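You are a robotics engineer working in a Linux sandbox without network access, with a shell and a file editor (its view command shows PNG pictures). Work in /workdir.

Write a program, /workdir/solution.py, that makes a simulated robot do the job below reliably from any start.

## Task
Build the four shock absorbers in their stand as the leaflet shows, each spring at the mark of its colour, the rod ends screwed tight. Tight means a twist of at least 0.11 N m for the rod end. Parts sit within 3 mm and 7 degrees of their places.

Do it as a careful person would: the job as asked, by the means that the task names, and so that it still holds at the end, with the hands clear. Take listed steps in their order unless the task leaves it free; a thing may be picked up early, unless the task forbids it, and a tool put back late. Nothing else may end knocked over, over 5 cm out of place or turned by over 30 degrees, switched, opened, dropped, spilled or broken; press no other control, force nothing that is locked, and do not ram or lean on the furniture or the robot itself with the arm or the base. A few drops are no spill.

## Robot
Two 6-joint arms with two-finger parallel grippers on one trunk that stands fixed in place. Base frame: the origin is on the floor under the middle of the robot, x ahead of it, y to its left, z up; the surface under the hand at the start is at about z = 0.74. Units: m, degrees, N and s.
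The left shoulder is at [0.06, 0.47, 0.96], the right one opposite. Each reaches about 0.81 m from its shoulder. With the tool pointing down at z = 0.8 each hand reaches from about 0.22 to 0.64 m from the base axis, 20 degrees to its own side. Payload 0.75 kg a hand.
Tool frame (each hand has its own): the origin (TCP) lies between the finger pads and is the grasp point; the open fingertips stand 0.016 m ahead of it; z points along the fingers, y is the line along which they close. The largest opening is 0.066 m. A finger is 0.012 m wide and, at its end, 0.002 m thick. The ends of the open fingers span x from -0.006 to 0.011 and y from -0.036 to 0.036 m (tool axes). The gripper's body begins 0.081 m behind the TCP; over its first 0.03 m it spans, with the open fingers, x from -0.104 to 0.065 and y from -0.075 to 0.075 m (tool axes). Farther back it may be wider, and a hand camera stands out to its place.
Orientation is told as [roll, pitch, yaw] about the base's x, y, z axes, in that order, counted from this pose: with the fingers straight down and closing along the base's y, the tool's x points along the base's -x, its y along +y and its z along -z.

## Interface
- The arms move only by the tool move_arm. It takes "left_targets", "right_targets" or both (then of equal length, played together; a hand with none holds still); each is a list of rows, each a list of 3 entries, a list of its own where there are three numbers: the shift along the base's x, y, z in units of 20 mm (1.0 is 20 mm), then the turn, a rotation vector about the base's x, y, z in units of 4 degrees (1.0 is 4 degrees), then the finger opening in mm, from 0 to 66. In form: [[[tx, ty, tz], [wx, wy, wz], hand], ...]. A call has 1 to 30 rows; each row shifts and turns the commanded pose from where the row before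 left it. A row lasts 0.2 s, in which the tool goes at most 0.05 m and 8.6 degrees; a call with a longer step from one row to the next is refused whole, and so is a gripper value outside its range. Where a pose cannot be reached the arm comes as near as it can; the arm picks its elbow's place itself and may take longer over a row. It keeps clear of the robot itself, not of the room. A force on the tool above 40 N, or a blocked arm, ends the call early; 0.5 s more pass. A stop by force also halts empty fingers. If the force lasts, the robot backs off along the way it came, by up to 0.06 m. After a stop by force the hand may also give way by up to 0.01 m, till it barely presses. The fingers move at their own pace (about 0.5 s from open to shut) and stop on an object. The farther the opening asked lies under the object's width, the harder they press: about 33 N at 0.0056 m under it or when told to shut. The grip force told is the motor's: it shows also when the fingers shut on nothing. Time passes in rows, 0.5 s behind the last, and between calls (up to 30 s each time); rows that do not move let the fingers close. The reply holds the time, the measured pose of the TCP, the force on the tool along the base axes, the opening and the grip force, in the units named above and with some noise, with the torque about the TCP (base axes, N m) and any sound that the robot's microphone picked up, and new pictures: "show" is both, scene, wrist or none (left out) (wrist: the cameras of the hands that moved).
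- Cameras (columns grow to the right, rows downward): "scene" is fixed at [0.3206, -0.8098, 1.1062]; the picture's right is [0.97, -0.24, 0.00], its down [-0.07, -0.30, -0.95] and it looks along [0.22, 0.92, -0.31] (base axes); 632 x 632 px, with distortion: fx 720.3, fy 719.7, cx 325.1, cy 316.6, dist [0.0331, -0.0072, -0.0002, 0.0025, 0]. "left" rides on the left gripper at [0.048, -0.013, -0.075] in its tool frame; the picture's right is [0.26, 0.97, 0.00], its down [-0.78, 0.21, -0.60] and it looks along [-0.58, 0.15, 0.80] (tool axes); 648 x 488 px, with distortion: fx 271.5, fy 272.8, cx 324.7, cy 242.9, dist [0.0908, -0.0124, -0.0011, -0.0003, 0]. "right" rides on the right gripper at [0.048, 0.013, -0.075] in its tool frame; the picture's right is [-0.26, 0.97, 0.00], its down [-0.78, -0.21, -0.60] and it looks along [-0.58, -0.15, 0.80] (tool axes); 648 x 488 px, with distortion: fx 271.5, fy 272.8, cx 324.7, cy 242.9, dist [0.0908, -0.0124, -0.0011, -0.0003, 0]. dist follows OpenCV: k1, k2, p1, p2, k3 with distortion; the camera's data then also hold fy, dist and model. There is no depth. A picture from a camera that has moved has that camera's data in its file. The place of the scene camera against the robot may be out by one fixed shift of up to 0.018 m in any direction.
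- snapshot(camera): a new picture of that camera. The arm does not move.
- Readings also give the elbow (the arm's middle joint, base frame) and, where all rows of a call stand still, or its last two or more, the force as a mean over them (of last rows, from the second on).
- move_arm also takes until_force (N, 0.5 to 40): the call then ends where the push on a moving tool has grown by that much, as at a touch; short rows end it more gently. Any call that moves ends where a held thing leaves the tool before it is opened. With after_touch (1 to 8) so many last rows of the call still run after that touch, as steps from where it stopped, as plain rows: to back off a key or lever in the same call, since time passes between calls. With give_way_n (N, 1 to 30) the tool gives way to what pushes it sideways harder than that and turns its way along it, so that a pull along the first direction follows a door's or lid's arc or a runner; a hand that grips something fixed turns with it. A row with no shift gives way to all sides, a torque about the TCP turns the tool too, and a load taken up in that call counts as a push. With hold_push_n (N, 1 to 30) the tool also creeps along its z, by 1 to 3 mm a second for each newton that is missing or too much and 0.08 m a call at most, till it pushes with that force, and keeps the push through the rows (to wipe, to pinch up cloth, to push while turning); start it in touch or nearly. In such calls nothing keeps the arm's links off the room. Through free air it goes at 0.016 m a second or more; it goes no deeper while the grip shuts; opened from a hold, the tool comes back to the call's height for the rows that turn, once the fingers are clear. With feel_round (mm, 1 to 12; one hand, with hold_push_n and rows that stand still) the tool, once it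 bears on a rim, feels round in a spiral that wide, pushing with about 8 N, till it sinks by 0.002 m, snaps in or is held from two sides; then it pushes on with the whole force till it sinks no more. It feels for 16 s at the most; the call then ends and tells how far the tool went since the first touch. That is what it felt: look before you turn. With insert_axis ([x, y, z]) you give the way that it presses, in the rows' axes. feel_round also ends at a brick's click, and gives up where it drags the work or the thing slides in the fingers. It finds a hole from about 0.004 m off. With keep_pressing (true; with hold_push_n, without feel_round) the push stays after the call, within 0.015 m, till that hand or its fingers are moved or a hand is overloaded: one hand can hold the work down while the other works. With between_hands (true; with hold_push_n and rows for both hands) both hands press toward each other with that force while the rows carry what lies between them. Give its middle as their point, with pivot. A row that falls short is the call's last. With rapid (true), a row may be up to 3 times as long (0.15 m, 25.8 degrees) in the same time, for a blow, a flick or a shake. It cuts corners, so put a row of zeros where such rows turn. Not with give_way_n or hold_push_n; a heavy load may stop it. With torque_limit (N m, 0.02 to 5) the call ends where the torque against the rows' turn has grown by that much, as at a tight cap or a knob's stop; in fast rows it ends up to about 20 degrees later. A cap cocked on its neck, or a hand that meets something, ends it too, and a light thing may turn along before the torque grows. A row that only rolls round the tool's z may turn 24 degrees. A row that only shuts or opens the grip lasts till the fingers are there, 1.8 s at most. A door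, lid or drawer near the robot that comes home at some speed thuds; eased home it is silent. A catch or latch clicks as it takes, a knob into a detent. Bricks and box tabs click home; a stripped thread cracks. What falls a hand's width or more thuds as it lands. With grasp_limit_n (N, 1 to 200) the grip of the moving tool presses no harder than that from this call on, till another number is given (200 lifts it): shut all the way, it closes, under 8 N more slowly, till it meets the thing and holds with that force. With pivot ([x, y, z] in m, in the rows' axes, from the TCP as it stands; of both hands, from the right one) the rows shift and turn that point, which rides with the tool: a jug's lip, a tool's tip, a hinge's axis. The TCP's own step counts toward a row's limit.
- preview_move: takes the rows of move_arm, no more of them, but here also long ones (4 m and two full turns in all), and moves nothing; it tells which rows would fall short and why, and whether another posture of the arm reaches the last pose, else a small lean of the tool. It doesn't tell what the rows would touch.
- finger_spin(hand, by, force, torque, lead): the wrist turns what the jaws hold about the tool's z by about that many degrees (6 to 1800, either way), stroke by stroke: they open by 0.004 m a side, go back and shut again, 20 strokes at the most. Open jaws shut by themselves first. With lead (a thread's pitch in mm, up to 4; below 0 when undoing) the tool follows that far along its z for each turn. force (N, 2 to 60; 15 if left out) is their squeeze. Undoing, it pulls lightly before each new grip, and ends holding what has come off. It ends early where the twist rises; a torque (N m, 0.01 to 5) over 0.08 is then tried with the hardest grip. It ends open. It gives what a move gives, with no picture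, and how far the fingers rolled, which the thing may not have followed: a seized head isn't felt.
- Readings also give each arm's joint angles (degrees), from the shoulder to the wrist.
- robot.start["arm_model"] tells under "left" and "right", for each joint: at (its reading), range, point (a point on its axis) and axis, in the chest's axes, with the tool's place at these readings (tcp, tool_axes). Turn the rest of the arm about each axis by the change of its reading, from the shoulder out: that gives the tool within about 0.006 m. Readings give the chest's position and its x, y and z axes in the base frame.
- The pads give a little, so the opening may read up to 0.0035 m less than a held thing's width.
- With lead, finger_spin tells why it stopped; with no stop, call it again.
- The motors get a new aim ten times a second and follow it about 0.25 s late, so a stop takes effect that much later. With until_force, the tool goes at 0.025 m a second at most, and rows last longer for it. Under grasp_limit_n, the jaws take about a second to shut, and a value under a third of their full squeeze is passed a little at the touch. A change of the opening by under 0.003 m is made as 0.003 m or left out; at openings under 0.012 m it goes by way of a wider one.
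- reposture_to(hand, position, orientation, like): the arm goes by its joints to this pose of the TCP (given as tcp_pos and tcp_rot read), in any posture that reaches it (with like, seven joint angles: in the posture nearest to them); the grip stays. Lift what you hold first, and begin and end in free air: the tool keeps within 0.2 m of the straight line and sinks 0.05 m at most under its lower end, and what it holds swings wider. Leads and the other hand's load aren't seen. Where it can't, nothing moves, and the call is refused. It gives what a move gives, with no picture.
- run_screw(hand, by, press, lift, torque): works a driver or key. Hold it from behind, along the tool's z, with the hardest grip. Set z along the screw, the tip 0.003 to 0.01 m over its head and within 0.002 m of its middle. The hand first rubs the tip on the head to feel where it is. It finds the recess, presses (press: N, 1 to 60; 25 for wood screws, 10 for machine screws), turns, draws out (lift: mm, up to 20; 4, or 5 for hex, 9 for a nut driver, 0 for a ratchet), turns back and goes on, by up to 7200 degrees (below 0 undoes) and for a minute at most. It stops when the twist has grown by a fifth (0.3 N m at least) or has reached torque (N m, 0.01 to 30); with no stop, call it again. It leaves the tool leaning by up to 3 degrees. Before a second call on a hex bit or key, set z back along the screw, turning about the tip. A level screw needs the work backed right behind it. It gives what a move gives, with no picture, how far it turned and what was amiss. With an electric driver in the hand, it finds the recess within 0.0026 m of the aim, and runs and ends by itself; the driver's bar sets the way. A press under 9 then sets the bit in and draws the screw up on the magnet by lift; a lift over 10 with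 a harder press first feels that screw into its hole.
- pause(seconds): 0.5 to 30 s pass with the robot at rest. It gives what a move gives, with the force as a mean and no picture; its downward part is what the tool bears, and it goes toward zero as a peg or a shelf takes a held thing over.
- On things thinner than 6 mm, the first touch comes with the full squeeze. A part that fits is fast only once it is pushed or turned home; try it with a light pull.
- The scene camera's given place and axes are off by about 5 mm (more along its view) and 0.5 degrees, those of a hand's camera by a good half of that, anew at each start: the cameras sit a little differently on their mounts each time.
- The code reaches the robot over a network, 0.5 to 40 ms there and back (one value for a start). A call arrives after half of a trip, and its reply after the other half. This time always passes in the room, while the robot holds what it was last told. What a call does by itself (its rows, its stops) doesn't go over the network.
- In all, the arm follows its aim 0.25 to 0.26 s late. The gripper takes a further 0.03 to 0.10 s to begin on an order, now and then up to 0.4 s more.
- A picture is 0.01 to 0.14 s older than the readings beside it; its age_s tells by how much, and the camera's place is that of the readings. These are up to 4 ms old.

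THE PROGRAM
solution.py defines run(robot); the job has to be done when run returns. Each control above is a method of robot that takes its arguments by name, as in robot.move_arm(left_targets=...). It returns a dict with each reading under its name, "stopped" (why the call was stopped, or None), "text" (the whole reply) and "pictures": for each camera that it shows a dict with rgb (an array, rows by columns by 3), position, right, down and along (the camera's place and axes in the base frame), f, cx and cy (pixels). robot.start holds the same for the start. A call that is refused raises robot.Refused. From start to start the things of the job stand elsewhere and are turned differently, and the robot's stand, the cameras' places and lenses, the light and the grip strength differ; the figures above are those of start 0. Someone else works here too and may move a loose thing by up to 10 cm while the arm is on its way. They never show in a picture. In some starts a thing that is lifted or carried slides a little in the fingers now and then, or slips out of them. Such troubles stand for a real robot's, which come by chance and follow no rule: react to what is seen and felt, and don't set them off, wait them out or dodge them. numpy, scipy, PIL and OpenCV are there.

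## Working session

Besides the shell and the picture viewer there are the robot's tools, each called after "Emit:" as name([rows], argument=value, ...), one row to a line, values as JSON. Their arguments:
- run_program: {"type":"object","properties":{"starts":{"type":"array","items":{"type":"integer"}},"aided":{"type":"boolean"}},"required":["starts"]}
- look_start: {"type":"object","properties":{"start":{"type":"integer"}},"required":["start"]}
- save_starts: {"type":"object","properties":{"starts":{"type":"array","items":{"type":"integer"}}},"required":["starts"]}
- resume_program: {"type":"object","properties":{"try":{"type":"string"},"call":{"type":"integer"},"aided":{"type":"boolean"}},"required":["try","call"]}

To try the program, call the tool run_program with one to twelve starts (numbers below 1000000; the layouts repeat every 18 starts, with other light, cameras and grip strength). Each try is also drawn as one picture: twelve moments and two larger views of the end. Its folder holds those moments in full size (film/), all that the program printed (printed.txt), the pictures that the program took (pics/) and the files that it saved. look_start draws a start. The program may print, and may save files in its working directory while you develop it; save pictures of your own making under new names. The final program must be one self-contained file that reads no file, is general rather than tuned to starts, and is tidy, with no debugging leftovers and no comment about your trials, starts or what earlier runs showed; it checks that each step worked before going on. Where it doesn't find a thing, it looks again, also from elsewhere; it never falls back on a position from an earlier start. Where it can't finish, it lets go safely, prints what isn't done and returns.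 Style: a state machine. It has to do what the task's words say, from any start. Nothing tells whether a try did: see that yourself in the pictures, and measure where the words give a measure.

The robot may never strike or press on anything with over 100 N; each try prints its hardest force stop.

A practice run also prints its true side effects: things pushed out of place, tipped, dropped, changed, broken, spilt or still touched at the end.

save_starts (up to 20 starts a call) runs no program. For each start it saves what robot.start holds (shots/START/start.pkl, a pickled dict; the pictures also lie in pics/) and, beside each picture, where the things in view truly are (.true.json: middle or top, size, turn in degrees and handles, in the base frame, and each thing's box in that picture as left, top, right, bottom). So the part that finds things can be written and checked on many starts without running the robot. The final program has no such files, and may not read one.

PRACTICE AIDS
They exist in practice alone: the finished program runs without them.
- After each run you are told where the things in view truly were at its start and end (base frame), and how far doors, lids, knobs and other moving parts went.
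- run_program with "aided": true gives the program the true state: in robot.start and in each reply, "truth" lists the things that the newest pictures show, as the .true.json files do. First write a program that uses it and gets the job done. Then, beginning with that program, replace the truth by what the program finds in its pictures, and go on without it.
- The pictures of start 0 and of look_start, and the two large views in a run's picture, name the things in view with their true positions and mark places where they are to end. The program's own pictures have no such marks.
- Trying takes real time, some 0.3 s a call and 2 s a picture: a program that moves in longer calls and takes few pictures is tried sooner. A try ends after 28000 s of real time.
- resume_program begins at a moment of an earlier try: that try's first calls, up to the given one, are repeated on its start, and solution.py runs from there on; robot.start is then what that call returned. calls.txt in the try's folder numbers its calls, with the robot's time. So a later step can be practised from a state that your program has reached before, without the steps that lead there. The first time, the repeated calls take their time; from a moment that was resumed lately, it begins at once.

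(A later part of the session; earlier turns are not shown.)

```bash
cd /workdir && cat src/75_screw.py; sed -n 1,250p src/80_job.py
```

```text
# ---------------------------------------------------------------- screwing

EYE_HEIGHT = 18.0
EYE_IN_TOOL = np.array([0.0, 0.0, 11.4])
THREAD_PITCH, THREAD_ANGLE = 0.75, 2150.0
FREE_ANGLE, MOST_ANGLE = 2090.0, 3000.0
FORK, LIGHT_PINCH = 25.0, 9.0
NARROWEST_RIM, NARROWEST_FLATS = 10.2, 4.5
SWING, WRENCH_STEP = 45.0, 11.5
SEATING_TORQUE, TIGHT_TORQUE = 0.17, 0.245


class Screwing:
    """Turns a rod end by its eye, with a tool that leans as far as the arm's reach demands.

    While the thread runs free, the last joint alone spins it in half turns with a light pinch. A hard pinch with
    leaning jaws would push the stand away, so it is tightened in quarter turns about the rod's own axis.
    The torques are those at the wrist, whose own friction takes about 0.05 N m.
    """

    def __init__(self, arms, slot, first_yaw):
        self.slot, self.first_yaw = slot, first_yaw
        self.turned = 0.0
        self.torques = collections.deque([0.0], 3)
        self.arm = min(arms, key=lambda arm: length(self.eye - arm.model.shoulder))
        self.spin_tilt, self.wrench_tilt = self.least_tilt(np.zeros(1)), self.least_tilt(np.array([-SWING, SWING + 5]))

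    @property
    def eye(self):
        return np.array([0, self.slot, ROD_END.seat + EYE_HEIGHT - THREAD_PITCH * min(self.turned, THREAD_ANGLE) / 360])

    @property
    def heading(self):
        return yaw_of(self.eye - self.arm.model.shoulder)

    @property
    def free(self):
        return self.turned < FREE_ANGLE - 10 and self.torques[-1] < SEATING_TORQUE

    @property
    def tight(self):
        return np.mean(self.torques) > TIGHT_TORQUE

    def on_eye(self, swing, tilt):
        """The tool's pose with its axis through the eye and its jaws upright, swung about the rod."""
        return shift(*self.eye) @ hanging(self.heading + swing, tilt) @ shift(*-EYE_IN_TOOL)

    def least_tilt(self, swings):
        """The tilt that keeps the elbow bent at these swings."""
        return next((tilt for tilt in range(45)
                     if (self.arm.model.joints(self.on_eye(swings, tilt))[:, 2] > 62 - 0.75 * tilt).all()), 45)

    # ------------------------------------------------------------ spinning

    @property
    def angle(self):
        return self.arm.sign * self.arm.command[5]

    @property
    def posture(self):
        return np.r_[self.arm.model.joints(self.on_eye(0, self.spin_tilt))[:5], self.arm.joints[5]]

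    @property
    def spin_start(self):
        """The tool's pose in which the jaws close on the rim of the eye."""
        tools = self.arm.model.tool(np.c_[np.tile(self.posture[:5], (180, 1)), np.arange(-90.0, 90)])
        return tools[np.argmin(abs(unit(tools[:, :2, 1]) @ rz(self.first_yaw - self.turned)[:2, 0]))]

    def pinch(self):
        """Centre the fork if need be and shut it; where it meets the eye's flats, try a quarter turn off."""
        arm = self.arm
        for _ in range(3):
            goal = arm.model.tool(self.posture)
            error = carry(arm.tool, EYE_IN_TOOL) - carry(goal, EYE_IN_TOOL)
            if length(error[:2]) > 2.5 or not -4 < error[2] < 2.5:
                arm.descend(goal, 6, EYE_IN_TOOL)
            arm.grip(LIGHT_PINCH, 200)
            if arm.opening > NARROWEST_RIM:
                return
            self.go_back(90 if self.angle > -60 else -90)
        raise Blocked("the rod end's eye could not be gripped")

    def go_back(self, degrees):
        """Let go, steer against the arm's creep, and roll back."""
        arm, posture = self.arm, self.posture
        angle = arm.command[5]
        arm.grip(FORK)
        command = arm.resting_command(posture) + np.clip(2 * (posture - arm.joints), -0.8 * FRICTION, 0.8 * FRICTION)
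        arm.resync(np.r_[command[:5], angle])
        arm.roll(-degrees)

    def spin(self):
        """One stroke on the free thread; it ends with the fork open."""
        self.pinch()
        degrees = min(90 - self.angle, FREE_ANGLE - self.turned)
        self.turned += degrees
        self.arm.roll(degrees, rest=1)
        self.torques.append(self.arm.torque)
        if self.free:
            self.go_back(180)
        else:
            self.arm.grip(FORK)

    # ------------------------------------------------------------ tightening

    @property
    def first_swing(self):
        """The swing at which the jaws meet the eye squarely, on its rim or on its flats."""
        return (self.first_yaw - self.turned - self.heading + SWING - 10) % 90 - SWING + 10

    @property
    def wrench_start(self):
        return self.on_eye(self.first_swing, self.wrench_tilt)

    def arc(self, first, last, count):
        return self.arm.model.joints(self.on_eye(np.linspace(first, last, count), self.wrench_tilt))

    def turn(self, first, last):
        self.turned += first - last
        self.arm.follow(self.arc(first, last, 3)[1:], rest=1, gain=0)
        self.torques.append(self.arm.torque)

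    def wrench(self):
        """One stroke with the hardest grip, in small steps till the rod end is tight; it ends with the fork open."""
        arm, first = self.arm, self.first_swing
        arm.grip(0, 200)
        if arm.opening < NARROWEST_FLATS:
            raise Blocked("the rod end's eye could not be gripped")
        swings = np.linspace(first, -SWING, int((first + SWING) / WRENCH_STEP) + 2)
        for step in zip(swings, swings[1:]):
            self.turn(*step)
            if self.tight:
                break
        arm.grip(FORK)
        if not self.tight:
            arm.follow(arm.paced(self.arc(-SWING, self.first_swing, 46)), gain=0)
            arm.descend(self.wrench_start, 4, EYE_IN_TOOL)


# ---------------------------------------------------------------- the job

STAND_GUESS = (465.0, 35.0, BOARD_HEIGHT)
CALIBRATION_VIEWS = ((30, 10, 0, 270), (65, 35, -30, 230), (10, 40, 30, 200), (40, 25, 60, 220), (45, 20, -70, 200))
STACK_TOPS = (0, 68, 68, 100, 107, 133)
FIT_OFFSETS = np.vstack([np.zeros(3), carry(rz(90), ring_points(1, 0, 6))[[0, 3, 1, 4, 2, 5]], ring_points(1.75, 0, 6)])
NEARBY = 150.0
PATIENCE = 8


class State(enum.Enum):
    CALIBRATE = enum.auto()
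    SURVEY = enum.auto()
    CHOOSE = enum.auto()
    APPROACH = enum.auto()
    PICK = enum.auto()
    CARRY = enum.auto()
    SET_DOWN = enum.auto()
    PUT_BACK = enum.auto()
    FIT = enum.auto()
    INSPECT = enum.auto()
    SCREW = enum.auto()
    TIGHTEN = enum.auto()
    RECOVER = enum.auto()
    FINISH = enum.auto()
    DONE = enum.auto()


class Builder:
    """The state machine. Each state is the method of its name, and returns the next state."""

    def __init__(self, robot):
        self.robot = robot
        self.arms = [Arm(robot, name, shift(*-np.array(STAND_GUESS))) for name in ("left", "right")]
        self.loose = []
        self.stacks = {slot: [] for slot in SLOTS}
        self.screwings = {}
        self.abandoned = {}
        self.setbacks = collections.Counter()
        self.regrasps = collections.Counter()
        self.slot = SLOTS[0]
        self.move = self.held = self.anchor = self.focus = None
        self.tidied, self.missed = [], []

    # ------------------------------------------------------------ what is known

    @property
    def built(self):
        return [part for stack in self.stacks.values() for part in stack]

    @property
    def tight(self):
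        return [slot for slot, work in self.screwings.items() if work.tight]

    @property
    def open_slots(self):
        return [slot for slot in SLOTS if slot not in self.tight and slot not in self.abandoned]

    @property
    def task(self):
        return self.slot, len(self.stacks[self.slot])

    @property
    def empty_handed(self):
        return self.arm.opening < max(self.held.kind.width - 8, 3)

    @property
    def stack_solids(self):
        return [drum(13, 0, STACK_TOPS[len(stack)]).at(shift(0, slot, 0)) for slot, stack in self.stacks.items() if stack]

    def obstacles(self, but=None):
        return np.vstack([FIXED_BALLS] + [part.balls for part in self.loose + self.built if part is not but])

    def lacking(self, parts):
        """How many parts of each kind and paint the job still needs beyond these."""
        needed = [(kind, paint_for(kind, slot)) for slot in self.open_slots for kind in KINDS[len(self.stacks[slot]):]]
        return collections.Counter(needed) - collections.Counter((part.kind, part.paint) for part in parts)

    def setback(self, reason):
        """Count a failed step; a shock absorber that fails too often at one step is left as it is."""
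        self.setbacks[self.task] += 1
        if self.setbacks[self.task] > PATIENCE:
            self.abandoned.setdefault(self.slot, reason)

    # ------------------------------------------------------------ moving and looking

    def travel(self, arm, goal, **options):
        """Take an arm to a posture, with the other one parked out of its way."""
        for other in self.arms:
            if other is not arm and goal is not PARKED and abs(other.joints - PARKED).max() > 5:
                self.travel(other, PARKED)
        self.arm = arm
        balls, load = self.obstacles(), self.held.balls if self.held else NO_BALLS
        up, down = climb(arm, arm.joints, balls, load), climb(arm, goal, balls, load)[::-1]
        if length(gap(arm.tool, arm.model.tool(goal))) < 25:
            up, down = up[:1], down[-1:]
        over = route(arm, up[-1], down[0], balls, load)
        if over is None:
            raise Blocked("no clear way")
        legs = [arm.paced(path, pace) for path, pace in ((up, 0.6), (over, 1), (down, 0.6)) if len(path) > 1]
        arm.follow(np.vstack(legs), **options)

    def screens(self, arm):
        return self.stack_solids + ([self.held.solid.at(arm.tool)] if self.held else [])

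    def look(self, arm):
        """The hand camera's view, with the camera's pose taken from the stand where that shows."""
        view = arm.view()
        least = 30 if STAND_PLATE.distance(arm.tool[:3, 3] * [1, 1, 0]) < 5 else 160
        sight_stand(arm, view, Fit(np.eye(4), [2, 2, 1.5, 0.6, 0.6, 0.6]), (6, 4, 2.5, 2), least, self.screens(arm))
        return view

    def look_from(self, arm, posture):
        self.travel(arm, posture, rest=2, picture=True)
        return self.look(arm)

    def look_at_row(self, arm):
        """View the whole stand from the side. Where it has slid, the world frame goes with it."""
        self.travel(arm, row_view(arm), rest=2, picture=True)
        slide = stand_slide(arm.view(), self.screens(arm))
        if slide is not None:
            for each in self.arms:
                each.model.reframe(inverse(slide))
            self.loose = [part.at(inverse(slide) @ part.pose) for part in self.loose]
        return self.look(arm)

    def paint(self, arm, view):
        return Painting(view, arm.wood, SCENERY + self.stack_solids)

    def measure_held(self, view):
        """Bring the held part's pose in the hand up to date; says whether it is still there."""
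        if self.empty_handed:
            return False
        fit, slid = fit_held(view, self.arm.mount, self.held.at(self.anchor))
        if slid:
            self.anchor = fit.pose
        if fit.share > 0.35:
            self.held = self.held.at(fit.pose)
        return True

    def release(self, rise):
        """Open the fingers and rise clear of the part."""
        arm, width = self.arm, self.held.kind.width
        self.held = None
        arm.relax()
        roomy = clearance(arm.tool, width + 16, self.obstacles(), tip_allowance=AMPLE) > 2
        arm.grip(width + (16 if roomy else RELEASE_GAP))
        arm.slide(raised(arm.tool, rise + 8), 8, rest=1)

    def press_down(self, level):
        """Lower the held part in small steps till it bears or its foot is under the level; gives the foot's height."""
        arm, behind = self.arm, 0.0
        while True:
            height = carry(arm.tool, self.held.pose[:3, 3])[2]
            if behind > 4 or height < level:
                return height
            step = 5.0 if height - level > 12 and behind < 2 else 2.5
            behind = 0.9 * behind + step - arm.sink(step)

    def lose_part(self, place):
        self.held, self.focus = None, place
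        self.setback("the part was lost")
        return State.INSPECT

    def spare_stops(self):
        return bench_stops(self.held.kind.rests, free_spots(self.obstacles(), BETWEEN_ARMS, 6), 0.0)

    def straddle(self, arm, tool):
        """Bring the open fork down round a rod end's eye."""
        arm.asked = FORK
        self.look_from(arm, arm.model.joints(raised(tool, 25)))
        arm.descend(tool, 12, EYE_IN_TOOL)

    # ------------------------------------------------------------ states

    def calibrate(self):
        """Find the stand, and view it from several sides to learn each arm's errors."""
        for arm in self.arms:
            self.arm = arm
            arm.find_mount()
            arm.reposture(PARKED)
        for arm in self.arms:
            colours = []
            for heading, tilt, roll, distance in CALIBRATION_VIEWS * 2:
                tool = hanging(arm.sign * heading, tilt, arm.sign * roll)
                tool[:3, 3] = -tool[:3, :3] @ (arm.mount[:3, 3] + distance * unit(np.array([-0.25, -0.1 * arm.sign, 1])))
                self.travel(arm, arm.model.joints(tool), rest=2, picture=True)
                arm.find_mount()
                view = arm.view()
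                guess = Fit(np.eye(4), [8, 8, 8, 3, 3, 3]) if colours else Fit(
                    search_labels(view, 110, np.arange(-9, 10, 3), (0.88, 1.0, 1.13)), [8, 8, 20, 6, 6, 3])
                sight_stand(arm, view, guess, (10, 8, 6, 4, 2.5, 2), 100)
                if view.sighted:
                    colours.append(board_colours(view))
                if len(colours) == len(CALIBRATION_VIEWS):
                    break
            if len(colours) < 3:
                self.abandoned = dict.fromkeys(SLOTS, "the stand was not found")
                return State.FINISH
            arm.wood = np.median(np.vstack(colours), 0)
        return State.SURVEY

    def survey(self):
        """Look over the bench, first round the focus and then ever wider, till no part is lacking."""
        if self.focus is None:
            first = (CELLS[:, 1] > -440) & (CELLS[:, 1] < 340)
            self.loose = []
        else:
            first = length((CELLS - self.focus)[:, :2]) < NEARBY
            self.loose = [part for part in self.loose if length((part.middle - self.focus)[:2]) > NEARBY - 50]
        paintings, found, used, seen = [], [], set(), np.zeros(len(CELLS))
        for wanted, least in ((2 * first, 10), (1.5 + 1.5 * first, 8), (3.0 + first, 4)):
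            for arm in self.arms:
                arm.asked = WIDEST
            views, more = plan_views(self.arms, wanted - seen, least, self.obstacles(), SCENERY + self.stack_solids, used)
            seen += more
            paintings += [self.paint(arm, self.look_from(arm, posture)) for arm, posture in views]
            found = find_parts(paintings, self.loose + self.built)
            if not self.lacking(self.loose + [part for part in found if part.sureness > SURE - 0.04]):
                break
        for part in found:
            if self.lacking(self.loose)[part.kind, part.paint] or part.sureness > SURE + 0.05:
                self.loose.append(part)
        self.focus = None
        return State.CHOOSE

    def choose(self):
        """Take the leaflet's next step: each kind of part goes on all four before the next kind."""
        if not self.open_slots:
            return State.FINISH
        self.slot = min(self.open_slots, key=lambda slot: len(self.stacks[slot]))
        if len(self.stacks[self.slot]) == len(KINDS):
            return State.SCREW
        kind = KINDS[len(self.stacks[self.slot])]
        parts = [part for part in self.loose if part.kind is kind and part.paint == paint_for(kind, self.slot)]
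        if not parts:
            self.setbacks[self.task] += PATIENCE // 2
            self.setback(f"no {kind.name} was found")
            return State.INSPECT
        self.move = self.rescue() or next_move(self.arms, parts, self.slot, self.obstacles,
                                               REGRASP * (1 + self.regrasps[self.task]))
        if np.isfinite(self.move.cost):
            return State.APPROACH
        self.move = self.unblock(parts)
        if self.move:
            return State.APPROACH
        self.focus = parts[0].middle
        self.setbacks[self.task] += 2
```

```bash
cd /workdir && sed -n 250,500p src/80_job.py; cat dev/main.py dev/harness.py dev/common.py
```

```text
        self.setbacks[self.task] += 2
        self.setback(f"the {kind.name} could not be reached")
        return State.SURVEY

    def rescue(self):
        """A move for a part that the growing stacks would put out of reach, if there is one."""
        for part in self.loose:
            if any(length(part.middle - place) < 10 for place in self.tidied):
                continue
            self.tidied.append(part.middle)
            stage = KINDS.index(part.kind)
            later = np.vstack([FIXED_BALLS] + [other.balls for other in self.loose if KINDS.index(other.kind) > stage]
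                              + [balls_at(shift(0, slot, kind.seat), kind.balls) for kind in KINDS[:stage + 1] for slot in SLOTS])
            ease = ease_of_taking(self.arms, part, later)
            if ease > 6 and ease > ease_of_taking(self.arms, part, self.obstacles(part)) + 4:
                move = move_aside(self.arms, part, self.obstacles)
                if np.isfinite(move.cost):
                    return move
        return None

    def unblock(self, parts):
        """A move that takes away a loose part which keeps the hand from one of these parts."""
        for part in parts:
            for other in sorted(self.loose, key=lambda other: length(other.middle - part.middle))[1:6]:
                rest = np.vstack([FIXED_BALLS] + [one.balls for one in self.loose + self.built if one not in (part, other)])
                if ease_of_taking(self.arms, part, rest) < ease_of_taking(self.arms, part, self.obstacles(part)) - 1:
                    move = move_aside(self.arms, other, self.obstacles, np.r_[part.middle, 70])
                    if np.isfinite(move.cost):
                        self.setback("parts were in the way")
                        return move
        return None

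    def approach(self):
        """Hover over the part, and aim the grasp by where the hand's camera sees it now.

        A part that can't be made out from there, but that a new survey has shown in the same place, is taken as shown.
        """
        for _ in range(3):
            move = self.move
            arm, part = move.arm, move.part
            arm.asked = move.opening
            view = self.look_from(arm, arm.model.joints(raised(move.grasp, HOVER)))
            seen = track(self.paint(arm, view), part)
            if seen is None and any(length(part.middle - place) < 6 for place in self.missed):
                seen = part
            if seen is None:
                self.focus = part.middle
                self.missed.append(part.middle)
                self.setback(f"the {part.kind.name} was not where it had been seen")
                return State.SURVEY
            self.loose[self.loose.index(part)] = seen
            self.move = best_move([arm], seen, move.stops, self.obstacles(seen), keep=move.grasp)
            if not np.isfinite(self.move.cost):
                self.setback(f"the {part.kind.name} could not be reached")
                return State.CHOOSE
            change = gap(move.grasp, self.move.grasp)
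            if length(change[:3]) < 15 and length(change[3:]) < 17:
                return State.PICK
        self.setback(f"the {part.kind.name} could not be reached")
        return State.CHOOSE

    def pick(self):
        move, arm = self.move, self.arm
        part = move.part
        arm.asked = move.opening
        top = (part.balls @ [0, 0, 1, 1]).max()
        arm.descend(move.grasp, np.clip(top + 3 - carry(move.grasp, PAD)[:, 2].min(), 10, HOVER - 5))
        arm.grip(0, part.kind.squeeze)
        self.loose.remove(part)
        pose = inverse(arm.tool) @ move.grasp @ inverse(move.hold)
        self.anchor = clamped(pose, part.rest.contact)
        self.held = Part(part.kind, part.paint, self.anchor)
        arm.slide(raised(arm.tool, HOVER), 8, rest=1, picture=True)
        return State.CARRY if self.measure_held(self.look(arm)) else self.lose_part(part.middle)

    def carry(self):
        """Take the held part above its stop, which is chosen anew by how the part lies in the hand."""
        arm, move, stand_found = self.arm, self.move, False
        for _ in range(4):
            hold = inverse(self.held.pose)
            costs, choices = best_stops(arm, self.held.kind, hold[None], move.stops, self.obstacles(), move.goal @ move.hold)
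            if not np.isfinite(costs[0]):
                move.stops = self.spare_stops()
                continue
            move.hold, (move.stop, move.goal) = hold, choices[0]
            start = arm.tool[:3, 3]
            view = self.look_from(arm, arm.model.joints(raised(move.goal @ hold, move.stop.rises[-1])))
            if not self.measure_held(view):
                return self.lose_part((start + arm.tool[:3, 3]) / 2)
            change = gap(inverse(hold), self.held.pose)
            if not (move.stop.rest or view.sighted or stand_found):
                stand_found = self.look_at_row(arm).sighted
            elif length(change[:3]) < 5 and angle_between(hold[2, :3], self.held.pose[:3, 2]) < 6:
                return State.SET_DOWN if move.stop.rest else State.FIT
        raise Blocked("the held part can't be brought to its place")

    def aim(self):
        """The tool's pose that puts the held part at the goal, as near as can be to the pose planned."""
        move = self.move
        tools = move.goal @ rz(np.arange(-180, 180) if self.held.kind is not DAMPER else [0]) @ inverse(self.held.pose)
        return tools[np.argmin(length(gap(move.goal @ move.hold, tools)[:, 3:]))]

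    def set_down(self):
        arm, move, held = self.arm, self.move, self.held
        tool = self.aim()
        arm.slide(raised(tool, 10), 12)
        arm.land(raised(tool, 8), held.pose[:3, 3], 1.0)
        self.press_down(move.goal[2, 3] - 1.5)
        place = (arm.tool @ held.pose)[:3, 3]
        pose = tool @ held.pose
        self.loose.append(Part(held.kind, held.paint, shift(*(place - pose[:3, 3])[:2], 0) @ pose, move.stop.rest))
        self.regrasps[self.task] += 1
        if self.regrasps[self.task] > PATIENCE:
            self.setback(f"no grasp brings the {held.kind.name} to its place")
        self.release(HOVER)
        return State.CHOOSE

    def put_back(self):
        """Leave the held part where it was taken, to be looked at and grasped anew."""
        arm, move = self.arm, self.move
        then, now = ((balls @ [0, 0, 1, -1]).min() for balls in (move.part.balls, balls_at(move.grasp, self.held.balls)))
        tool = raised(move.grasp, max(then - now, 0) + 1)
        self.travel(arm, arm.model.joints(raised(tool, HOVER)))
        arm.slide(tool, 4, rest=1)
        self.focus = move.part.middle
        self.release(HOVER)
        return State.SURVEY

    def fit(self):
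        """Lower the held part onto its damper or into its slot; where it bears too early, lift it and try beside."""
        arm, kind = self.arm, self.held.kind
        for offset in FIT_OFFSETS * (1.3 if kind is DAMPER else 2.0):
            tool = shift(*offset) @ self.aim()
            above = raised(tool, kind.entry + 4 - kind.seat)
            arm.slide(raised(above, 2), 8)
            arm.land(above, self.held.pose[:3, 3])
            height = self.press_down(kind.seat - (2 if kind is ROD_END else 0))
            if height < kind.seat + min((kind.entry - kind.seat) / 2, 3):
                part = self.held.at(self.aim() @ self.held.pose)
                self.stacks[self.slot].append(part)
                self.release(self.move.stop.rises[-1])
                step_done = len({len(self.stacks[slot]) for slot in self.open_slots}) == 1
                return State.INSPECT if step_done else State.CHOOSE
            arm.slide(raised(arm.tool, kind.entry + 6 - height), 4, rest=1, picture=True)
            if not self.measure_held(self.look(arm)):
                return self.lose_part(arm.tool[:3, 3])
        raise Blocked(f"the {kind.name} would not go on")

    def inspect(self):
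        """Count from the side what each stack holds. A count that surprises needs the other camera's word too."""
        counts = {slot: [] for slot in SLOTS}
        for arm in sorted(self.arms, key=lambda arm: arm is not self.arm):
            arm.asked = WIDEST
            view = self.look_at_row(arm)
            for slot in SLOTS if view.sighted else ():
                counts[slot] += {parts_shown(view, slot)} - {None}
            if all(len(stack) in counts[slot] for slot, stack in self.stacks.items()):
                break
        for slot, stack in self.stacks.items():
            count = min(counts[slot], key=lambda count: abs(count - len(stack)), default=len(stack))
            if count < len(stack):
                del stack[count:]
                self.screwings.pop(slot, None)
                self.slot, self.focus = slot, np.array([0, slot, 0])
                self.setback(f"the {KINDS[count].name} does not stay in its seat")
            stack += [Part(kind, paint_for(kind, slot), shift(0, slot, kind.seat)) for kind in KINDS[len(stack):count]]
        return State.SURVEY if self.lacking(self.loose) else State.CHOOSE

    def screw(self):
        """Spin the rod end down its thread, almost to its seat."""
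        if self.slot not in self.screwings:
            self.screwings[self.slot] = Screwing(self.arms, self.slot, yaw_of(self.stacks[self.slot][-1].pose[:3, 0]))
        work = self.screwings[self.slot]
        if work.free:
            self.straddle(work.arm, work.spin_start)
            while work.free:
                work.spin()
            work.arm.slide(raised(work.arm.tool, 20), 5)
        return State.TIGHTEN

    def tighten(self):
        work = self.screwings[self.slot]
        self.straddle(work.arm, work.wrench_start)
        while not work.tight and work.turned < MOST_ANGLE:
            work.wrench()
        if not work.tight:
            self.abandoned[self.slot] = "the rod end does not come tight"
        work.arm.slide(raised(work.arm.tool, 20), 5)
        return State.INSPECT

    def recover(self):
        """After a move was cut short: rise, and have the robot take a posture that is known exactly."""
        arm = self.arm
        arm.trim[:] = 0
        arm.resync(arm.resting_command(arm.joints))
        if self.held:
            foot = carry(arm.tool, self.held.pose[:3, 3])
            on_thread = self.held.kind is ROD_END and length(foot - (0, self.slot, ROD_END.seat - 2)) < 4.5
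            if self.empty_handed or on_thread:
                self.held, self.focus = None, foot
        if not self.held:
            arm.grip(max(arm.opening + 6, FORK))
        up = arm.straight(raised(arm.tool, max(150 - arm.tool[2, 3], 10)))
        up = up[np.logical_and.accumulate(np.isfinite(up).all(1))]
        if len(up) > 1:
            arm.follow(arm.paced(up, 0.3), gain=0)
        self.travel(arm, PARKED, gain=0)
        arm.reposture(PARKED)
        if any(each.wood is None for each in self.arms):
            return State.CALIBRATE
        if not self.held:
            return State.INSPECT
        self.move.mishaps += 1
        if self.move.mishaps > 1 or self.slot in self.abandoned:
            self.move.stops = self.spare_stops()
        return State.CARRY if self.move.mishaps < 4 else State.PUT_BACK

    def finish(self):
        for arm in self.arms:
            self.travel(arm, PARKED)
        return State.DONE

    def step(self, state):
        try:
            return getattr(self, state.name.lower())()
        except (Blocked, self.robot.Refused) as trouble:
            self.setback(str(trouble))
            return State.RECOVER if self.setbacks[self.task] < 2 * PATIENCE else State.DONE

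    def report(self):
        for number, slot in enumerate(SLOTS, 1):
            if slot not in self.tight:
                missing = [kind.name for kind in KINDS[len(self.stacks[slot]):]]
                print(f"Shock absorber {number} is not finished: {self.abandoned.get(slot, 'the arm could not go on')}.",
                      f"It lacks: {', '.join(missing)}." if missing else "Its rod end is not tight.")


def run(robot):
    builder, state = Builder(robot), State.CALIBRATE
    while state is not State.DONE:
        state = builder.step(state)
    builder.report()
RESUME = ''
STOP_AT = None
B_ = [None]; TR = [None]; T0 = [0]
MOST_SETBACKS, MINUTES, ONLY = 12, 95, None
class TimeUp(BaseException): pass
def tr(*a):
    if time.time() - T0[0] > 60 * MINUTES or (B_[0] and B_[0].robot.last['clock'] - T0[1] > 33 * MINUTES): T0[:] = [1e12, 1e12]; raise TimeUp()
    TR[0].write(' '.join(str(x) for x in a) + '\n'); TR[0].flush()
def wrap(owner, name, after):
    get = (lambda: owner[name]) if isinstance(owner, dict) else (lambda: getattr(owner, name)); f = get()
    def g(*a, **k):
        r = f(*a, **k)
        try: after(r, *a, **k)
        except Exception: tr('logerr', traceback.format_exc()[-200:])
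        return r
    if isinstance(owner, dict): owner[name] = g
    else: setattr(owner, name, g)
def tilt_of(T): return angle_between(T[:3, 2], -UP)
def true_near(kind, point):
    spy = B_[0].robot; S = getattr(B_[0], 'S', None)
    if S is None or not spy.truth: return ''
    L = [(np.array(t['centre']) * 1000 - S, t) for t in spy.truth if NAMES.get(t['name']) is kind]
    if not L: return ''
    c, t = min(L, key=lambda a: length(a[0] - point))
    return 'true %s t%s y%s' % ((c - point).round(1), t['tilt'], t['yaw']) if length(c - point) < 25 else ''
def centre(p): return carry(p.pose, (0, 0, p.kind.height / 2))
def _track(r, painting, part):
    B_[0].robot.note('track', part=plain(part), seen=r and plain(r))
    tr('  track', None if r is None else '%s a%.0f rest%d' % ((centre(r) - centre(part)).round(1), angle_between(r.pose[:3, 2], part.pose[:3, 2]), r.kind.rests.index(r.rest)), true_near(part.kind, centre(r or part)))
def _held(r, view, mount, part):
    r, slid = r
    a = B_[0].arm; B_[0].robot.note('held', part=plain(part), fit=r.pose); w = part.at(a.tool @ r.pose); d = centre(part.at(r.pose)) - centre(part)
    tr('  held w%.1f share %.2f/%d d%s pitch %.1f' % (a.opening, r.share, r.sought, d.round(1), gap(part.pose, r.pose)[4] if part.kind is not SPRING else np.degrees(np.cross(part.pose[:3, 2], r.pose[:3, 2])[1])), 'tilt %.1f' % w.tilt, 'SLID' * slid, true_near(part.kind, centre(w)))
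_ss = sight_stand
def sight_stand(arm, view, *a):
    p = view.pose.copy(); T = arm.tool; _ss(arm, view, *a); ok = view.sighted
    if TAG[0] not in ('SURVEY', 'APPROACH', 'PICK'): tr('  sight', ok and (carry(view.pose @ inverse(arm.mount), PAD_POINT) - carry(T, PAD_POINT)).round(1))
    if ok: arm.robot.note('sighted', pose=view.pose, tool=arm.tool)
    return ok
SINKS = []
def _sink(r, arm, depth, *a, **k): SINKS.append('%.1f/%.1f' % (r, depth))
def _press(r, B, level):
    f = carry(B.arm.tool, B.held.pose[:3, 3]); tr('  press', ' '.join(s.split('/')[0] if s.endswith('/5.0') else s.replace('/2.5', "'") for s in SINKS), 'foot', (f - [0, B.slot * (B.move.stop.rest is None), 0]).round(1)); SINKS.clear()
def _land(r, arm, goal, point=(0, 0, 0), *a, **k):
    SINKS.clear(); e = carry(arm.tool, point) - carry(goal, point); calls = arm.robot.n - LAND[0]
    if calls > 4 or length(e) > 1.5: tr('  land', calls, e.round(1), 'trim', abs(arm.trim).max(0).round(1))
LAND = [0]; _ld = Arm.land
def _land0(arm, *a, **k): LAND[0] = arm.robot.n; return _ld(arm, *a, **k)
Arm.land = _land0
def _descend(r, arm, goal, rise, point=PAD_POINT): tr('  descend', ' '.join(SINKS), (carry(arm.tool, point) - carry(goal, point)).round(1)); SINKS.clear()
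def _setback(r, B, reason): tr('  SETBACK', reason); NOTES.append('%s:%s' % (TAG[0], reason[:50]))
LAGS = []
def _turn(r, s, *d):
    a = s.arm; LAGS.append('%.0f' % (100 * a.torque)); end_of(s)
def end_of(s):
    a = s.arm; END[:] = ['w%.1f f%.0f' % (a.opening, a.reply[a.name + '_gripper_force']), (carry(a.tool, EYE_IN_TOOL) - s.eye).round(1), true_near(DAMPER, np.array([0, s.slot, 62]))]
def _roll(r, a, d, rest=0):
    if rest: _turn(r, B_[0].screwings[B_[0].slot])
def _grip(r, a, o, *k):
    if TAG[0] in ('SCREW', 'TIGHTEN') and o < 10: LAGS.append('%s w%.1f:' % ((carry(a.tool, EYE_IN_TOOL) - B_[0].screwings[B_[0].slot].eye).round(1), a.opening))
END = []
def _spin(r, s):
    a = s.arm; s.turned < 181 and tr('  posture', a.name, a.joints.round(), 'tilt', s.spin_tilt, s.wrench_tilt)
    tr('  spin %d' % s.turned, *LAGS, *END); LAGS.clear()
def _wrench(r, s): tr('  wrench %d' % s.turned, *LAGS, *END, 'TIGHT' * int(s.tight)); LAGS.clear()
def _slide(r, *a):
    if r is not None: tr('  STAND SLID', r[:2, 3].round(1), round(yaw_of(r[:3, 0]), 1)); NOTES.append('slid%s' % r[:2, 3].round())
def _shown(r, view, slot):
    if r != len(B_[0].stacks[slot]): tr('  SHOWN', slot, r, len(B_[0].stacks[slot]))
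def _release(r, B, rise):
    if TAG[0] == 'FIT': p = B.stacks[B.slot][-1]; tr('  released', true_near(p.kind, centre(p)))
def _back(r, s, d): abs(d) == 90 and tr('  pinch failed', d)
def _found(r, P, known=()): tr('  found in %d views:' % len(P), ' '.join('%s%s%.2f' % (p.kind.name[:2], p.middle.round().astype(int)[:2], p.sureness) for p in r))
NOTES = []
def run(robot):
    _register(); T0[:] = [time.time(), robot.start['clock']]; spy = Spy(robot); TR[0] = open('trace.txt', 'w'); G = globals()
    wrap(G, 'track', _track); wrap(G, 'fit_held', _held); wrap(G, 'find_parts', _found); wrap(Arm, 'sink', _sink); wrap(Arm, 'land', _land); wrap(Arm, 'descend', _descend)
    wrap(Builder, 'press_down', _press); wrap(Builder, 'setback', _setback); wrap(Screwing, 'turn', _turn); wrap(Screwing, 'spin', _spin); wrap(Screwing, 'wrench', _wrench); wrap(Arm, 'roll', _roll); wrap(Arm, 'grip', _grip); wrap(G, 'stand_slide', _slide); wrap(G, 'parts_shown', _shown); wrap(Builder, 'release', _release); wrap(Screwing, 'go_back', _back)
    if RESUME: B, state = restore(spy, RESUME)
    else:
        B, state = Builder(spy), State.CALIBRATE
        B.S = stand_of(spy.start['truth']) if spy.start.get('truth') else None
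    B_[0] = B; spy.note('stand', S=B.S); cpu = time.process_time()
    try:
        while state is not State.DONE:
            TAG[0] = state.name; checkpoint(spy, (B, state)); line = '%s n%d t%.0f' % (state.name, spy.n, spy.last['clock'])
            if state is State.APPROACH:
                m = B.move; T = m.goal @ m.hold
                line = '\n' + line + ' %s %s slot %d cost %.1f at %s t%.0f pick %.0f%s put %.0f%s%s' % (m.arm.name, m.part.kind.name, B.slot, m.cost, m.part.middle.round(), m.part.tilt, tilt_of(m.grasp), 'ua'[int(m.grasp[2, 0] > 0)], tilt_of(T), 'ua'[int(T[2, 0] > 0)], ' -> %s' % m.goal[:3, 3].round() if m.stop.rest else '')
            if state is State.INSPECT: spy.note('inspect', counts=[len(s) for s in B.stacks.values()])
            tr(line)
            if STOP_AT and eval(STOP_AT): break
            if sum(B.setbacks.values()) >= MOST_SETBACKS: break
            if ONLY and state is State.CHOOSE and not B.abandoned:
                pick = ONLY[int(os.getcwd().split('start')[-1]) % len(ONLY)] if 'start' in os.getcwd() else ONLY[int(spy.start['left_tcp_pos'][0] * 1e4) % len(ONLY)]
                B.abandoned = {s: 'dev' for i, s in enumerate(SLOTS) if i not in pick}; B.tidied = [p.middle for p in B.loose]; tr(os.getcwd())
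            state = B.step(state)
    except TimeUp: print('time up')
    except Exception: print(traceback.format_exc()[-450:]); tr(traceback.format_exc())
    print('t%.0f cpu%.0f' % (spy.last['clock'], time.process_time() - cpu), [len(s) for s in B.stacks.values()], 'tight', len(B.tight), '; '.join(NOTES)[:400])


# ================= development harness (not part of the final program)
import pickle, sys, types, zlib, os, time, traceback
np.set_printoptions(precision=2, suppress=True, linewidth=200)
def _register():
    m = types.ModuleType('sol'); sys.modules['sol'] = m
    for k, v in list(globals().items()):
        if isinstance(v, (type, types.FunctionType)) and getattr(v, '__module__', '') in (globals().get('__name__', 'builtins'), 'sol', 'builtins') and k[0] != '_':
            try: v.__module__ = 'sol'
            except TypeError: continue
            setattr(m, k, v)
def _slim(rep):
    o = {k: v for k, v in rep.items() if k != 'pictures'}
    o['pictures'] = {h: dict({k: v for k, v in p.items() if k != 'rgb'}, crc=zlib.crc32(np.ascontiguousarray(p['rgb']).tobytes())) for h, p in (rep.get('pictures') or {}).items()}
    return o
class Spy:
    def __init__(s, robot):
        s._r = robot; s.start = robot.start; s.Refused = robot.Refused; s.n = 0; s.last = robot.start; s.f = open('log.pkl', 'wb'); s.truth = robot.start.get('truth')
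        s.note('call', name='start', args={}, rep=_slim(robot.start))
    def note(s, kind, **d):
        pickle.dump(dict(d, kind=kind, n=s.n), s.f); s.f.flush()
    def __getattr__(s, name):
        if name.startswith('__'): raise AttributeError(name)
        def f(**k):
            rep = getattr(s._r, name)(**k); s.n += 1
            if 'clock' in rep: s.last = rep
            if rep.get('truth') is not None: s.truth = rep['truth']
            s.note('call', name=name, args=k, rep=_slim(rep)); return rep
        return f
class _P(pickle.Pickler):
    def persistent_id(s, o):
        if isinstance(o, Spy): return 'robot'
        if isinstance(o, dict) and 'pictures' in o and 'stopped' in o: return 'reply'
        if isinstance(o, View): return 'view'
        if isinstance(o, Kind): return 'kind:' + o.name
        if isinstance(o, State): return 'state:' + o.name
        if isinstance(o, Rest): return [ 'rest:%d:%d' % (i, k.rests.index(o)) for i, k in enumerate(KINDS) if o in k.rests][0]
def checkpoint(spy, state, tag=''):
    os.makedirs('ck', exist_ok=True)
    with open('ck/%04d.pkl' % spy.n, 'wb') as f: _P(f).dump(state)
def restore(spy, path):
    class U(pickle.Unpickler):
        def persistent_load(s, i):
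            if i.startswith('kind:'): return [k for k in globals().values() if isinstance(k, Kind) and k.name == i[5:]][0]
            if i.startswith('state:'): return State[i[6:]]
            if i.startswith('rest:'): return KINDS[int(i.split(':')[1])].rests[int(i.split(':')[2])]
            return {'robot': spy, 'reply': spy.start if spy else None, 'view': None}[i]
    if spy: spy.n = int(os.path.basename(path)[:4])
    return U(open(path, 'rb')).load()
_view = Arm.view
def _logged_view(arm):
    v = _view(arm); pic = arm.reply['pictures'][arm.name]
    arm.robot.note('view', tag=TAG[0], hand=arm.name, pose=v.pose, tool=arm.tool, joints=arm.joints, mount=arm.mount, opening=arm.opening, crc=zlib.crc32(np.ascontiguousarray(pic['rgb']).tobytes()), truth=arm.reply.get('truth'))
    return v
Arm.view = _logged_view
TAG = ['']
NAMES = {'shock damper': DAMPER, 'preload collar': COLLAR, 'coil spring': SPRING, 'spring cup': CUP, 'rod end': ROD_END}
def stand_of(truth):
    d = min([t['centre'] for t in truth if 'damper' in t['name']], key=lambda c: c[1]); return np.array([d[0] * 1000 - 2.6, d[1] * 1000 - 135, 749])
def true_part(S, t):
    k = NAMES[t['name']]; c = np.array(t['centre']) * 1000 - S
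    T = shift(*c) @ rz(t['yaw'] + 90) @ (ry(t['tilt']) if t['tilt'] > 30 else np.eye(4)) @ shift(0, 0, -k.height / 2)
    if t['tilt'] < 30: T[2, 3] = t['foot_top_z'][0] * 1000 - S[2]
    return Part(k, k.paints[0], T)
def plain(p): return (p.kind.name, p.paint, p.pose, p.kind.rests.index(p.rest) if p.rest in p.kind.rests else None)
```

```bash
cd /workdir && cat /tmp/v3.py; cat dev/logs.py; cat dev/fake.py; cat dev/ed.py; cat dev/heldset.py; cat mk.sh build.sh; ls /tmp/*.py
```

```text
exec(open('/workdir/dev/logs.py').read())
out=pickle.load(open('/tmp/eyes.pkl','rb')); rows=[]; cnt=collections.Counter()
def eye_roll(view,pose,top=7.5,depth=3.5,ri=(2.4,3.0),ro=(3.9,4.5),log=10):
    eye=carry(inverse(pose),view.eye); rolls=yaw_of(eye)+np.arange(-80,81)
    faces=pose@rz(rolls)@shift(depth,0,6)@ry(90)
    hidden=min(top,12-8.5*(eye[2]-6)/length(eye[:2]))
    red=np.log(view.rgb[...,0]+log) if log else view.rgb[...,0]/100
    lv=[]
    for rs in (ri,ro):
        ways=ring_points(1,0,36); ways=ways[6-ways[:,0]*3.5<hidden]
        lv.append(sample(red,view.project(carry(faces,np.vstack([ways*r for r in rs])))).mean(1))
    s=lv[0]-lv[1]; i=np.argmax(s)
    return (rolls[i]+90)%180-90, s[i]
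V=[dict(),dict(top=12),dict(top=6),dict(depth=3.0),dict(depth=4),dict(ri=(2.2,2.8),ro=(4.0,4.6)),dict(ri=(2.6,3.1),ro=(3.7,4.2)),dict(log=0),dict(ri=(1.5,2.2,2.9),ro=(4.0,4.6,5.2))]
for i,o in enumerate(out):
    j=next((p for p in out[i:i+2] if p['t']['tilt']<=10),None)
    if j is None: continue
    roll=(j['t']['yaw']+90-yaw_of(j['T'][:3,0])+90)%180-90
    key=(o['run'],round(roll/3),o['tag']=='PICK'); cnt[key]+=1
    if cnt[key]>4: continue
    v=view_of(o['run'],o['view']); v.move_to(o['view']['mount']); P=o['fit']
    rows.append((int(o['run'][14:]),roll,o['tag']=='PICK',*[x for k in V for x in eye_roll(v,P,**k)]))
rows=np.array(rows); w=lambda a:(a+90)%180-90
for k in range(len(V)):
    e=abs(w(rows[:,3+2*k]-rows[:,1])); print(V[k],[np.percentile(e[rows[:,2]==p],[50,80,95,100]).round(1) for p in (0,1)],np.percentile(rows[:,4+2*k],[0,5,50]).round(2))
import glob, pickle, zlib, json, os, sys
import numpy as np
from PIL import Image
exec(open('/workdir/dev/core_loader.py').read())
def records(run):
    f = open(run + '/log.pkl', 'rb'); o = []
    while True:
        try: o.append(pickle.load(f))
        except Exception: return o
_idx = {}
def picture(run, crc):
    if run not in _idx:
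        c = run + '/crc.json'
        if not os.path.exists(c):
            json.dump({zlib.crc32(np.array(Image.open(p).convert('RGB')).tobytes()): p for p in glob.glob(run + '/pics/*.png')}, open(c, 'w'))
        _idx[run] = json.load(open(c))
    p = _idx[run][str(crc)]; d = json.load(open(p[:-3] + 'json')); d['rgb'] = np.array(Image.open(p).convert('RGB')); return d
def view_of(run, r):
    return View(picture(run, r['crc']), r['pose'], [s.at(r['pose'] @ inverse(r['mount'])) for s in finger_solids(r['opening'])])
def views(run, word=''):
    return [r for r in records(run) if r['kind'] == 'view' and word in r['tag']]
def sheet(ims, cols, name='/tmp/a.png'):
    h = max(i.shape[0] for i in ims); w = max(i.shape[1] for i in ims); ims = [np.pad(i, ((0, h - i.shape[0]), (0, w - i.shape[1]), (0, 0))) for i in ims]
    ims += [ims[0] * 0] * (-len(ims) % cols)
    Image.fromarray(np.vstack([np.hstack(ims[i:i + cols]) for i in range(0, len(ims), cols)]).astype('u1')).save(name)
def bright(rgb, g=0.7): return (255 * (np.clip(rgb, 0, 255) / 255.) ** g).astype('u1')
def label(im, t):
    im = np.ascontiguousarray(im); cv2.putText(im, t, (3, 14), 0, .5, (0, 255, 0), 1); return im
def crop(v, P, half, size=400, pts=None, g=0.7):
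    """upright perspective crop around a world point, half width in mm"""
    P = np.array(P, float); f = unit(P - v.eye); a = unit(np.cross(f, UP)); b = np.cross(f, a); t = np.linspace(-half, half, size)
    uv = v.project(P + a * t[None, :, None] + b * t[:, None, None]).astype('f4')
    im = bright(cv2.remap(v.rgb, uv[..., 0], uv[..., 1], cv2.INTER_CUBIC), g)
    for Q, col in pts or []:
        if not len(Q): continue
        d = np.atleast_2d(Q) - v.eye; d = d / (d @ f)[:, None] * length(P - v.eye)
        for x, y in zip(d @ a, d @ b): cv2.circle(im, (int(round((x + half) / 2 / half * (size - 1) * 16)), int(round((y + half) / 2 / half * (size - 1) * 16))), 14, col, -1, cv2.LINE_AA, 4)
    return im
def flat(v, T, half, z0, z1, res=0.1, g=0.7, grid=5):
    """picture laid on the plane through a part's axis that faces the camera"""
    e = carry(inverse(T), v.eye); a = unit(np.array([-e[1], e[0], 0])); u = np.arange(-half, half, res); w = np.arange(z1, z0, -res)
    uv = v.project(carry(T, (a * u[None, :, None] + UP * w[:, None, None]).reshape(-1, 3))).reshape(len(w), len(u), 2).astype('f4')
    im = bright(cv2.remap(v.rgb, uv[..., 0], uv[..., 1], cv2.INTER_CUBIC), g)
    for k in range(int(np.ceil(z0 / grid)) * grid, int(z1), grid):
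        y = int(round((z1 - k) / res)); im[y - 1:y, ::4] = (0, 255, 0); cv2.putText(im, str(k), (0, y - 2), 0, .4, (0, 255, 0))
    for k in range(-int(half // grid) * grid, int(half), grid): im[::4, int(round((k + half) / res))] = (0, 255, 0)
    return im
def replay(run, n0, n1):
    """joint commands (integrated from the rows) and readings between two calls, from the checkpoint at n0"""
    import types
    G = globals()
    if 'restore' not in G:
        src = open('/workdir/dev/common.py').read() + open('/workdir/dev/harness.py').read() + open('/workdir/dev/common.py').read(); exec(src[src.index('def restore'):].split('_view = Arm.view')[0], G)
    for k, v in G.items():
        if isinstance(v, type): setattr(sys.modules['sol'], k, v)
    B, state = restore(None, run + '/ck/%04d.pkl' % n0); out = []; cmd = {a.name: links(a.sign, a.command)[3] for a in B.arms}
    for r in records(run):
        if r['kind'] == 'call' and n0 < r['n'] <= n1 and r['name'] == 'move_arm':
            a = [a for a in B.arms if a.name + '_targets' in r['args']][0]; rows = r['args'][a.name + '_targets']
            for t, w, g in rows: cmd[a.name] = nudged(cmd[a.name], np.r_[np.array(t) * 20, np.array(w) * 4])
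            a.read(r['rep']); out.append(dict(n=r['n'], arm=a, q=a.joints.copy(), cmd=joints_for(a.sign, cmd[a.name]), rows=len(rows), grip=g, rep=r['rep'], tool=a.tool))
    return B, out
def plot(series, title='', size=(480, 170), ylim=None, marks=()):
    """series: [(x, y, colour)]"""
    w, h = size; im = np.full((h, w, 3), 255, 'u1'); X = np.concatenate([s[0] for s in series]); Y = np.concatenate([s[1] for s in series])
    x0, x1 = X.min(), X.max() + 1e-9; y0, y1 = ylim or (np.nanmin(Y), np.nanmax(Y) + 1e-9); step = 10 ** np.floor(np.log10((y1 - y0) / 1.5))
    px = lambda x: int(30 + (x - x0) / (x1 - x0) * (w - 35)); py = lambda y: int(h - 5 - (np.clip(y, y0, y1) - y0) / (y1 - y0) * (h - 10))
    if (y1 - y0) / step > 8: step *= 2
    for y in np.arange(np.ceil(y0 / step) * step, y1, step):
        cv2.line(im, (30, py(y)), (w, py(y)), (0, 0, 0) if abs(y) < 1e-9 else (215, 215, 215)); cv2.putText(im, '%g' % round(y, 6), (0, py(y) + 4), 0, .35, (0, 0, 0))
    for x, t in marks: cv2.putText(im, t, (px(x), h - 2), 0, .3, (0, 120, 0))
    for x, y, c in series:
        for a, b in zip(x, y):
            if np.isfinite(b): cv2.circle(im, (px(a), py(b)), 1, c, -1)
    cv2.putText(im, title, (35, 12), 0, .42, (0, 130, 0)); return im
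"""kinematic stand-in for desk checks: python dev/fake.py run ckpt steps"""
import sys, os, json, numpy as np
G = {'__name__': 'solx'}; exec(open('/workdir/solution.py').read(), G); globals().update({k: v for k, v in G.items() if k[:2] != '__'})
class Fake:
    class Refused(Exception): pass
    def __init__(s, B):
        s.q = {a.name: a.joints.copy() for a in B.arms}; s.c = {a.name: links(a.sign, a.command)[3] for a in B.arms}; s.w = {a.name: a.opening for a in B.arms}
        s.clock = 0; s.B = B; s.start = s.reply(); s.fail = {}; s.n = 0
    def reply(s, show=None, stopped=None):
        r = dict(clock=s.clock, stopped=stopped, text='', pictures={})
        for h, sg in (('left', -1), ('right', 1)):
            T = links(sg, s.q[h])[3]; w = getattr(s.B, 'screwings', {}).get(s.B.slot); tq = 0.04 + (0.002 * max(w.turned - 2150, 0) if w else 0)
            r.update({h + '_tcp_pos': T[:3, 3] / 1000, h + '_tcp_rot': Rotation.from_matrix((T @ ry(180))[:3, :3]).as_euler('xyz', degrees=True), h + '_grip_width': s.w[h] / 1000, h + '_moment': -tq * T[:3, 2], h + '_joint angles': np.insert(s.q[h], 2, 0), h + '_gripper_force': 0})
            if show: r['pictures'][h] = dict(rgb=np.full((488, 648, 3), 128, 'u1'), f=271., cx=324., cy=243.)
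        return r
    def go(s, h):
        sg = 1 if h == 'right' else -1; c = joints_for(sg, s.c[h]); assert np.isfinite(c).all(); c = c + SAG * weight_levers(sg, c); s.q[h] = np.clip(s.q[h], c - FRICTION, c + FRICTION)
    def move_arm(s, show=None, **k):
        h = 'left' if 'left_targets' in k else 'right'; rows = k[h + '_targets']; assert 1 <= len(rows) <= 30; s.n += 1
        for t, w, g in rows:
            assert length(np.array(t)) * 20 <= 50 and length(np.array(w)) * 4 <= 24 and 0 <= g <= 66 and json.dumps([t, w, g])
            s.c[h] = nudged(s.c[h], np.r_[np.array(t) * 20, np.array(w) * 4]); s.go(h); s.clock += .2
            s.w[h] = max(g, 11.3 if G['TAG'][0] in ('SCREW', 'TIGHTEN') else s.B.move.part.kind.width - .5)
        s.clock += .5; return s.reply(show, s.fail.get(s.n))
    def reposture_to(s, hand, position, orientation, like):
        s.c[hand] = links(1 if hand == 'right' else -1, np.delete(like, 2))[3]; s.go(hand); s.clock += .8; return s.reply()
def fake_run(path, fail={}, prepare=None, stop=''):
    path = os.path.abspath(path); os.makedirs('/tmp/fake', exist_ok=True); os.chdir('/tmp/fake'); G['_register'](); B, state = restore(None, path)
    F = Fake(B); F.fail = fail; real = G['restore']
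    def again(spy, p):
        B.robot = spy
        for a in B.arms: a.robot = spy; a.read(F.start)
        B.__dict__.setdefault('screwings', {}); B.__dict__.setdefault('missed', []); B.__dict__.pop('tight', 0)
        if B.move: B.move.__dict__.setdefault('mishaps', 0)
        return B, (prepare(B) if prepare else None) or state
    G.update(restore=again, RESUME=path, STOP_AT=stop); G['run'](F); G['restore'] = real; print(open('trace.txt').read())
if __name__ == '__main__': fake_run(sys.argv[1], eval(sys.argv[2]) if len(sys.argv) > 2 else {})
import glob
def sub(old, new, count=1):
    hits = [p for p in sorted(glob.glob('/workdir/src/*.py')) + ['/workdir/dev/main.py'] if old in open(p).read()]
    assert len(hits) == 1, (len(hits), old)
    s = open(hits[0]).read(); assert count == 0 or s.count(old) == count, (s.count(old), old)
    open(hits[0], 'w').write(s.replace(old, new))
def between(start, end, new):
    hits = [p for p in sorted(glob.glob('/workdir/src/*.py')) + ['/workdir/dev/main.py'] if start in open(p).read()]
    assert len(hits) == 1, (len(hits), start)
    s = open(hits[0]).read(); i = s.index(start); j = s.index(end, i) if end else len(s)
    open(hits[0], 'w').write(s[:i] + new + s[j:])
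exec(open('/workdir/dev/logs.py').read())
out=[]
for run in sorted(glob.glob('runs/%s_start*'%sys.argv[1])):
    R=records(run); S=[r for r in R if r['kind']=='stand'][0]['S']; lastv=None
    for r in R:
        if r['kind']=='view': lastv=r
        if r['kind']=='held':
            k=[k for k in KINDS if k.name==r['part'][0]][0]; T=lastv['tool']@r['fit']; c=carry(T,(0,0,k.height/2))
            L=[t for t in lastv['truth'] or [] if t['name'].endswith(k.name)]
            t=min(L,key=lambda t:length(np.array(t['centre'])*1000-S-c)) if L else None
            if t and length(np.array(t['centre'])*1000-S-c)>20: t=None
            out.append(dict(run=run,n=r['n'],kind=k.name,paint=r['part'][1],tag=lastv['tag'],view={k:v for k,v in lastv.items() if k!='truth'},prior=r['part'][2],fit=r['fit'],T=T,t=t,S=S))
pickle.dump(out,open('/tmp/held.pkl','wb')); print(len(out))
#!/bin/bash
# mk.sh [resume checkpoint] [stop expression]
cd /workdir; sed "s#^RESUME = ''#RESUME = '$1'#; s#^STOP_AT = None#STOP_AT = \"$2\"#" dev/main.py > /tmp/main.py; ./build.sh dev/common.py /tmp/main.py
#!/bin/bash
cd /workdir; cat src/[0-9]*.py > /tmp/core.py
if [ "$1" = final ]; then cp /tmp/core.py solution.py; else cat /tmp/core.py dev/harness.py "$@" > solution.py; fi
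python -c "import ast;ast.parse(open('solution.py').read())"
/tmp/a1.py
/tmp/a2.py
/tmp/a3.py
/tmp/a4.py
/tmp/a5.py
/tmp/a6.py
/tmp/a7.py
/tmp/a8.py
/tmp/core.py
/tmp/e1.py
/tmp/e2.py
/tmp/ed1.py
/tmp/eyes.py
/tmp/f.py
/tmp/f1.py
/tmp/g.py
/tmp/lagdata.py
/tmp/main.py
/tmp/s1.py
/tmp/s2.py
/tmp/s3.py
/tmp/t.py
/tmp/t2.py
/tmp/v.py
/tmp/v1.py
/tmp/v2.py
/tmp/v3.py
/tmp/v4.py
/tmp/x.py
```

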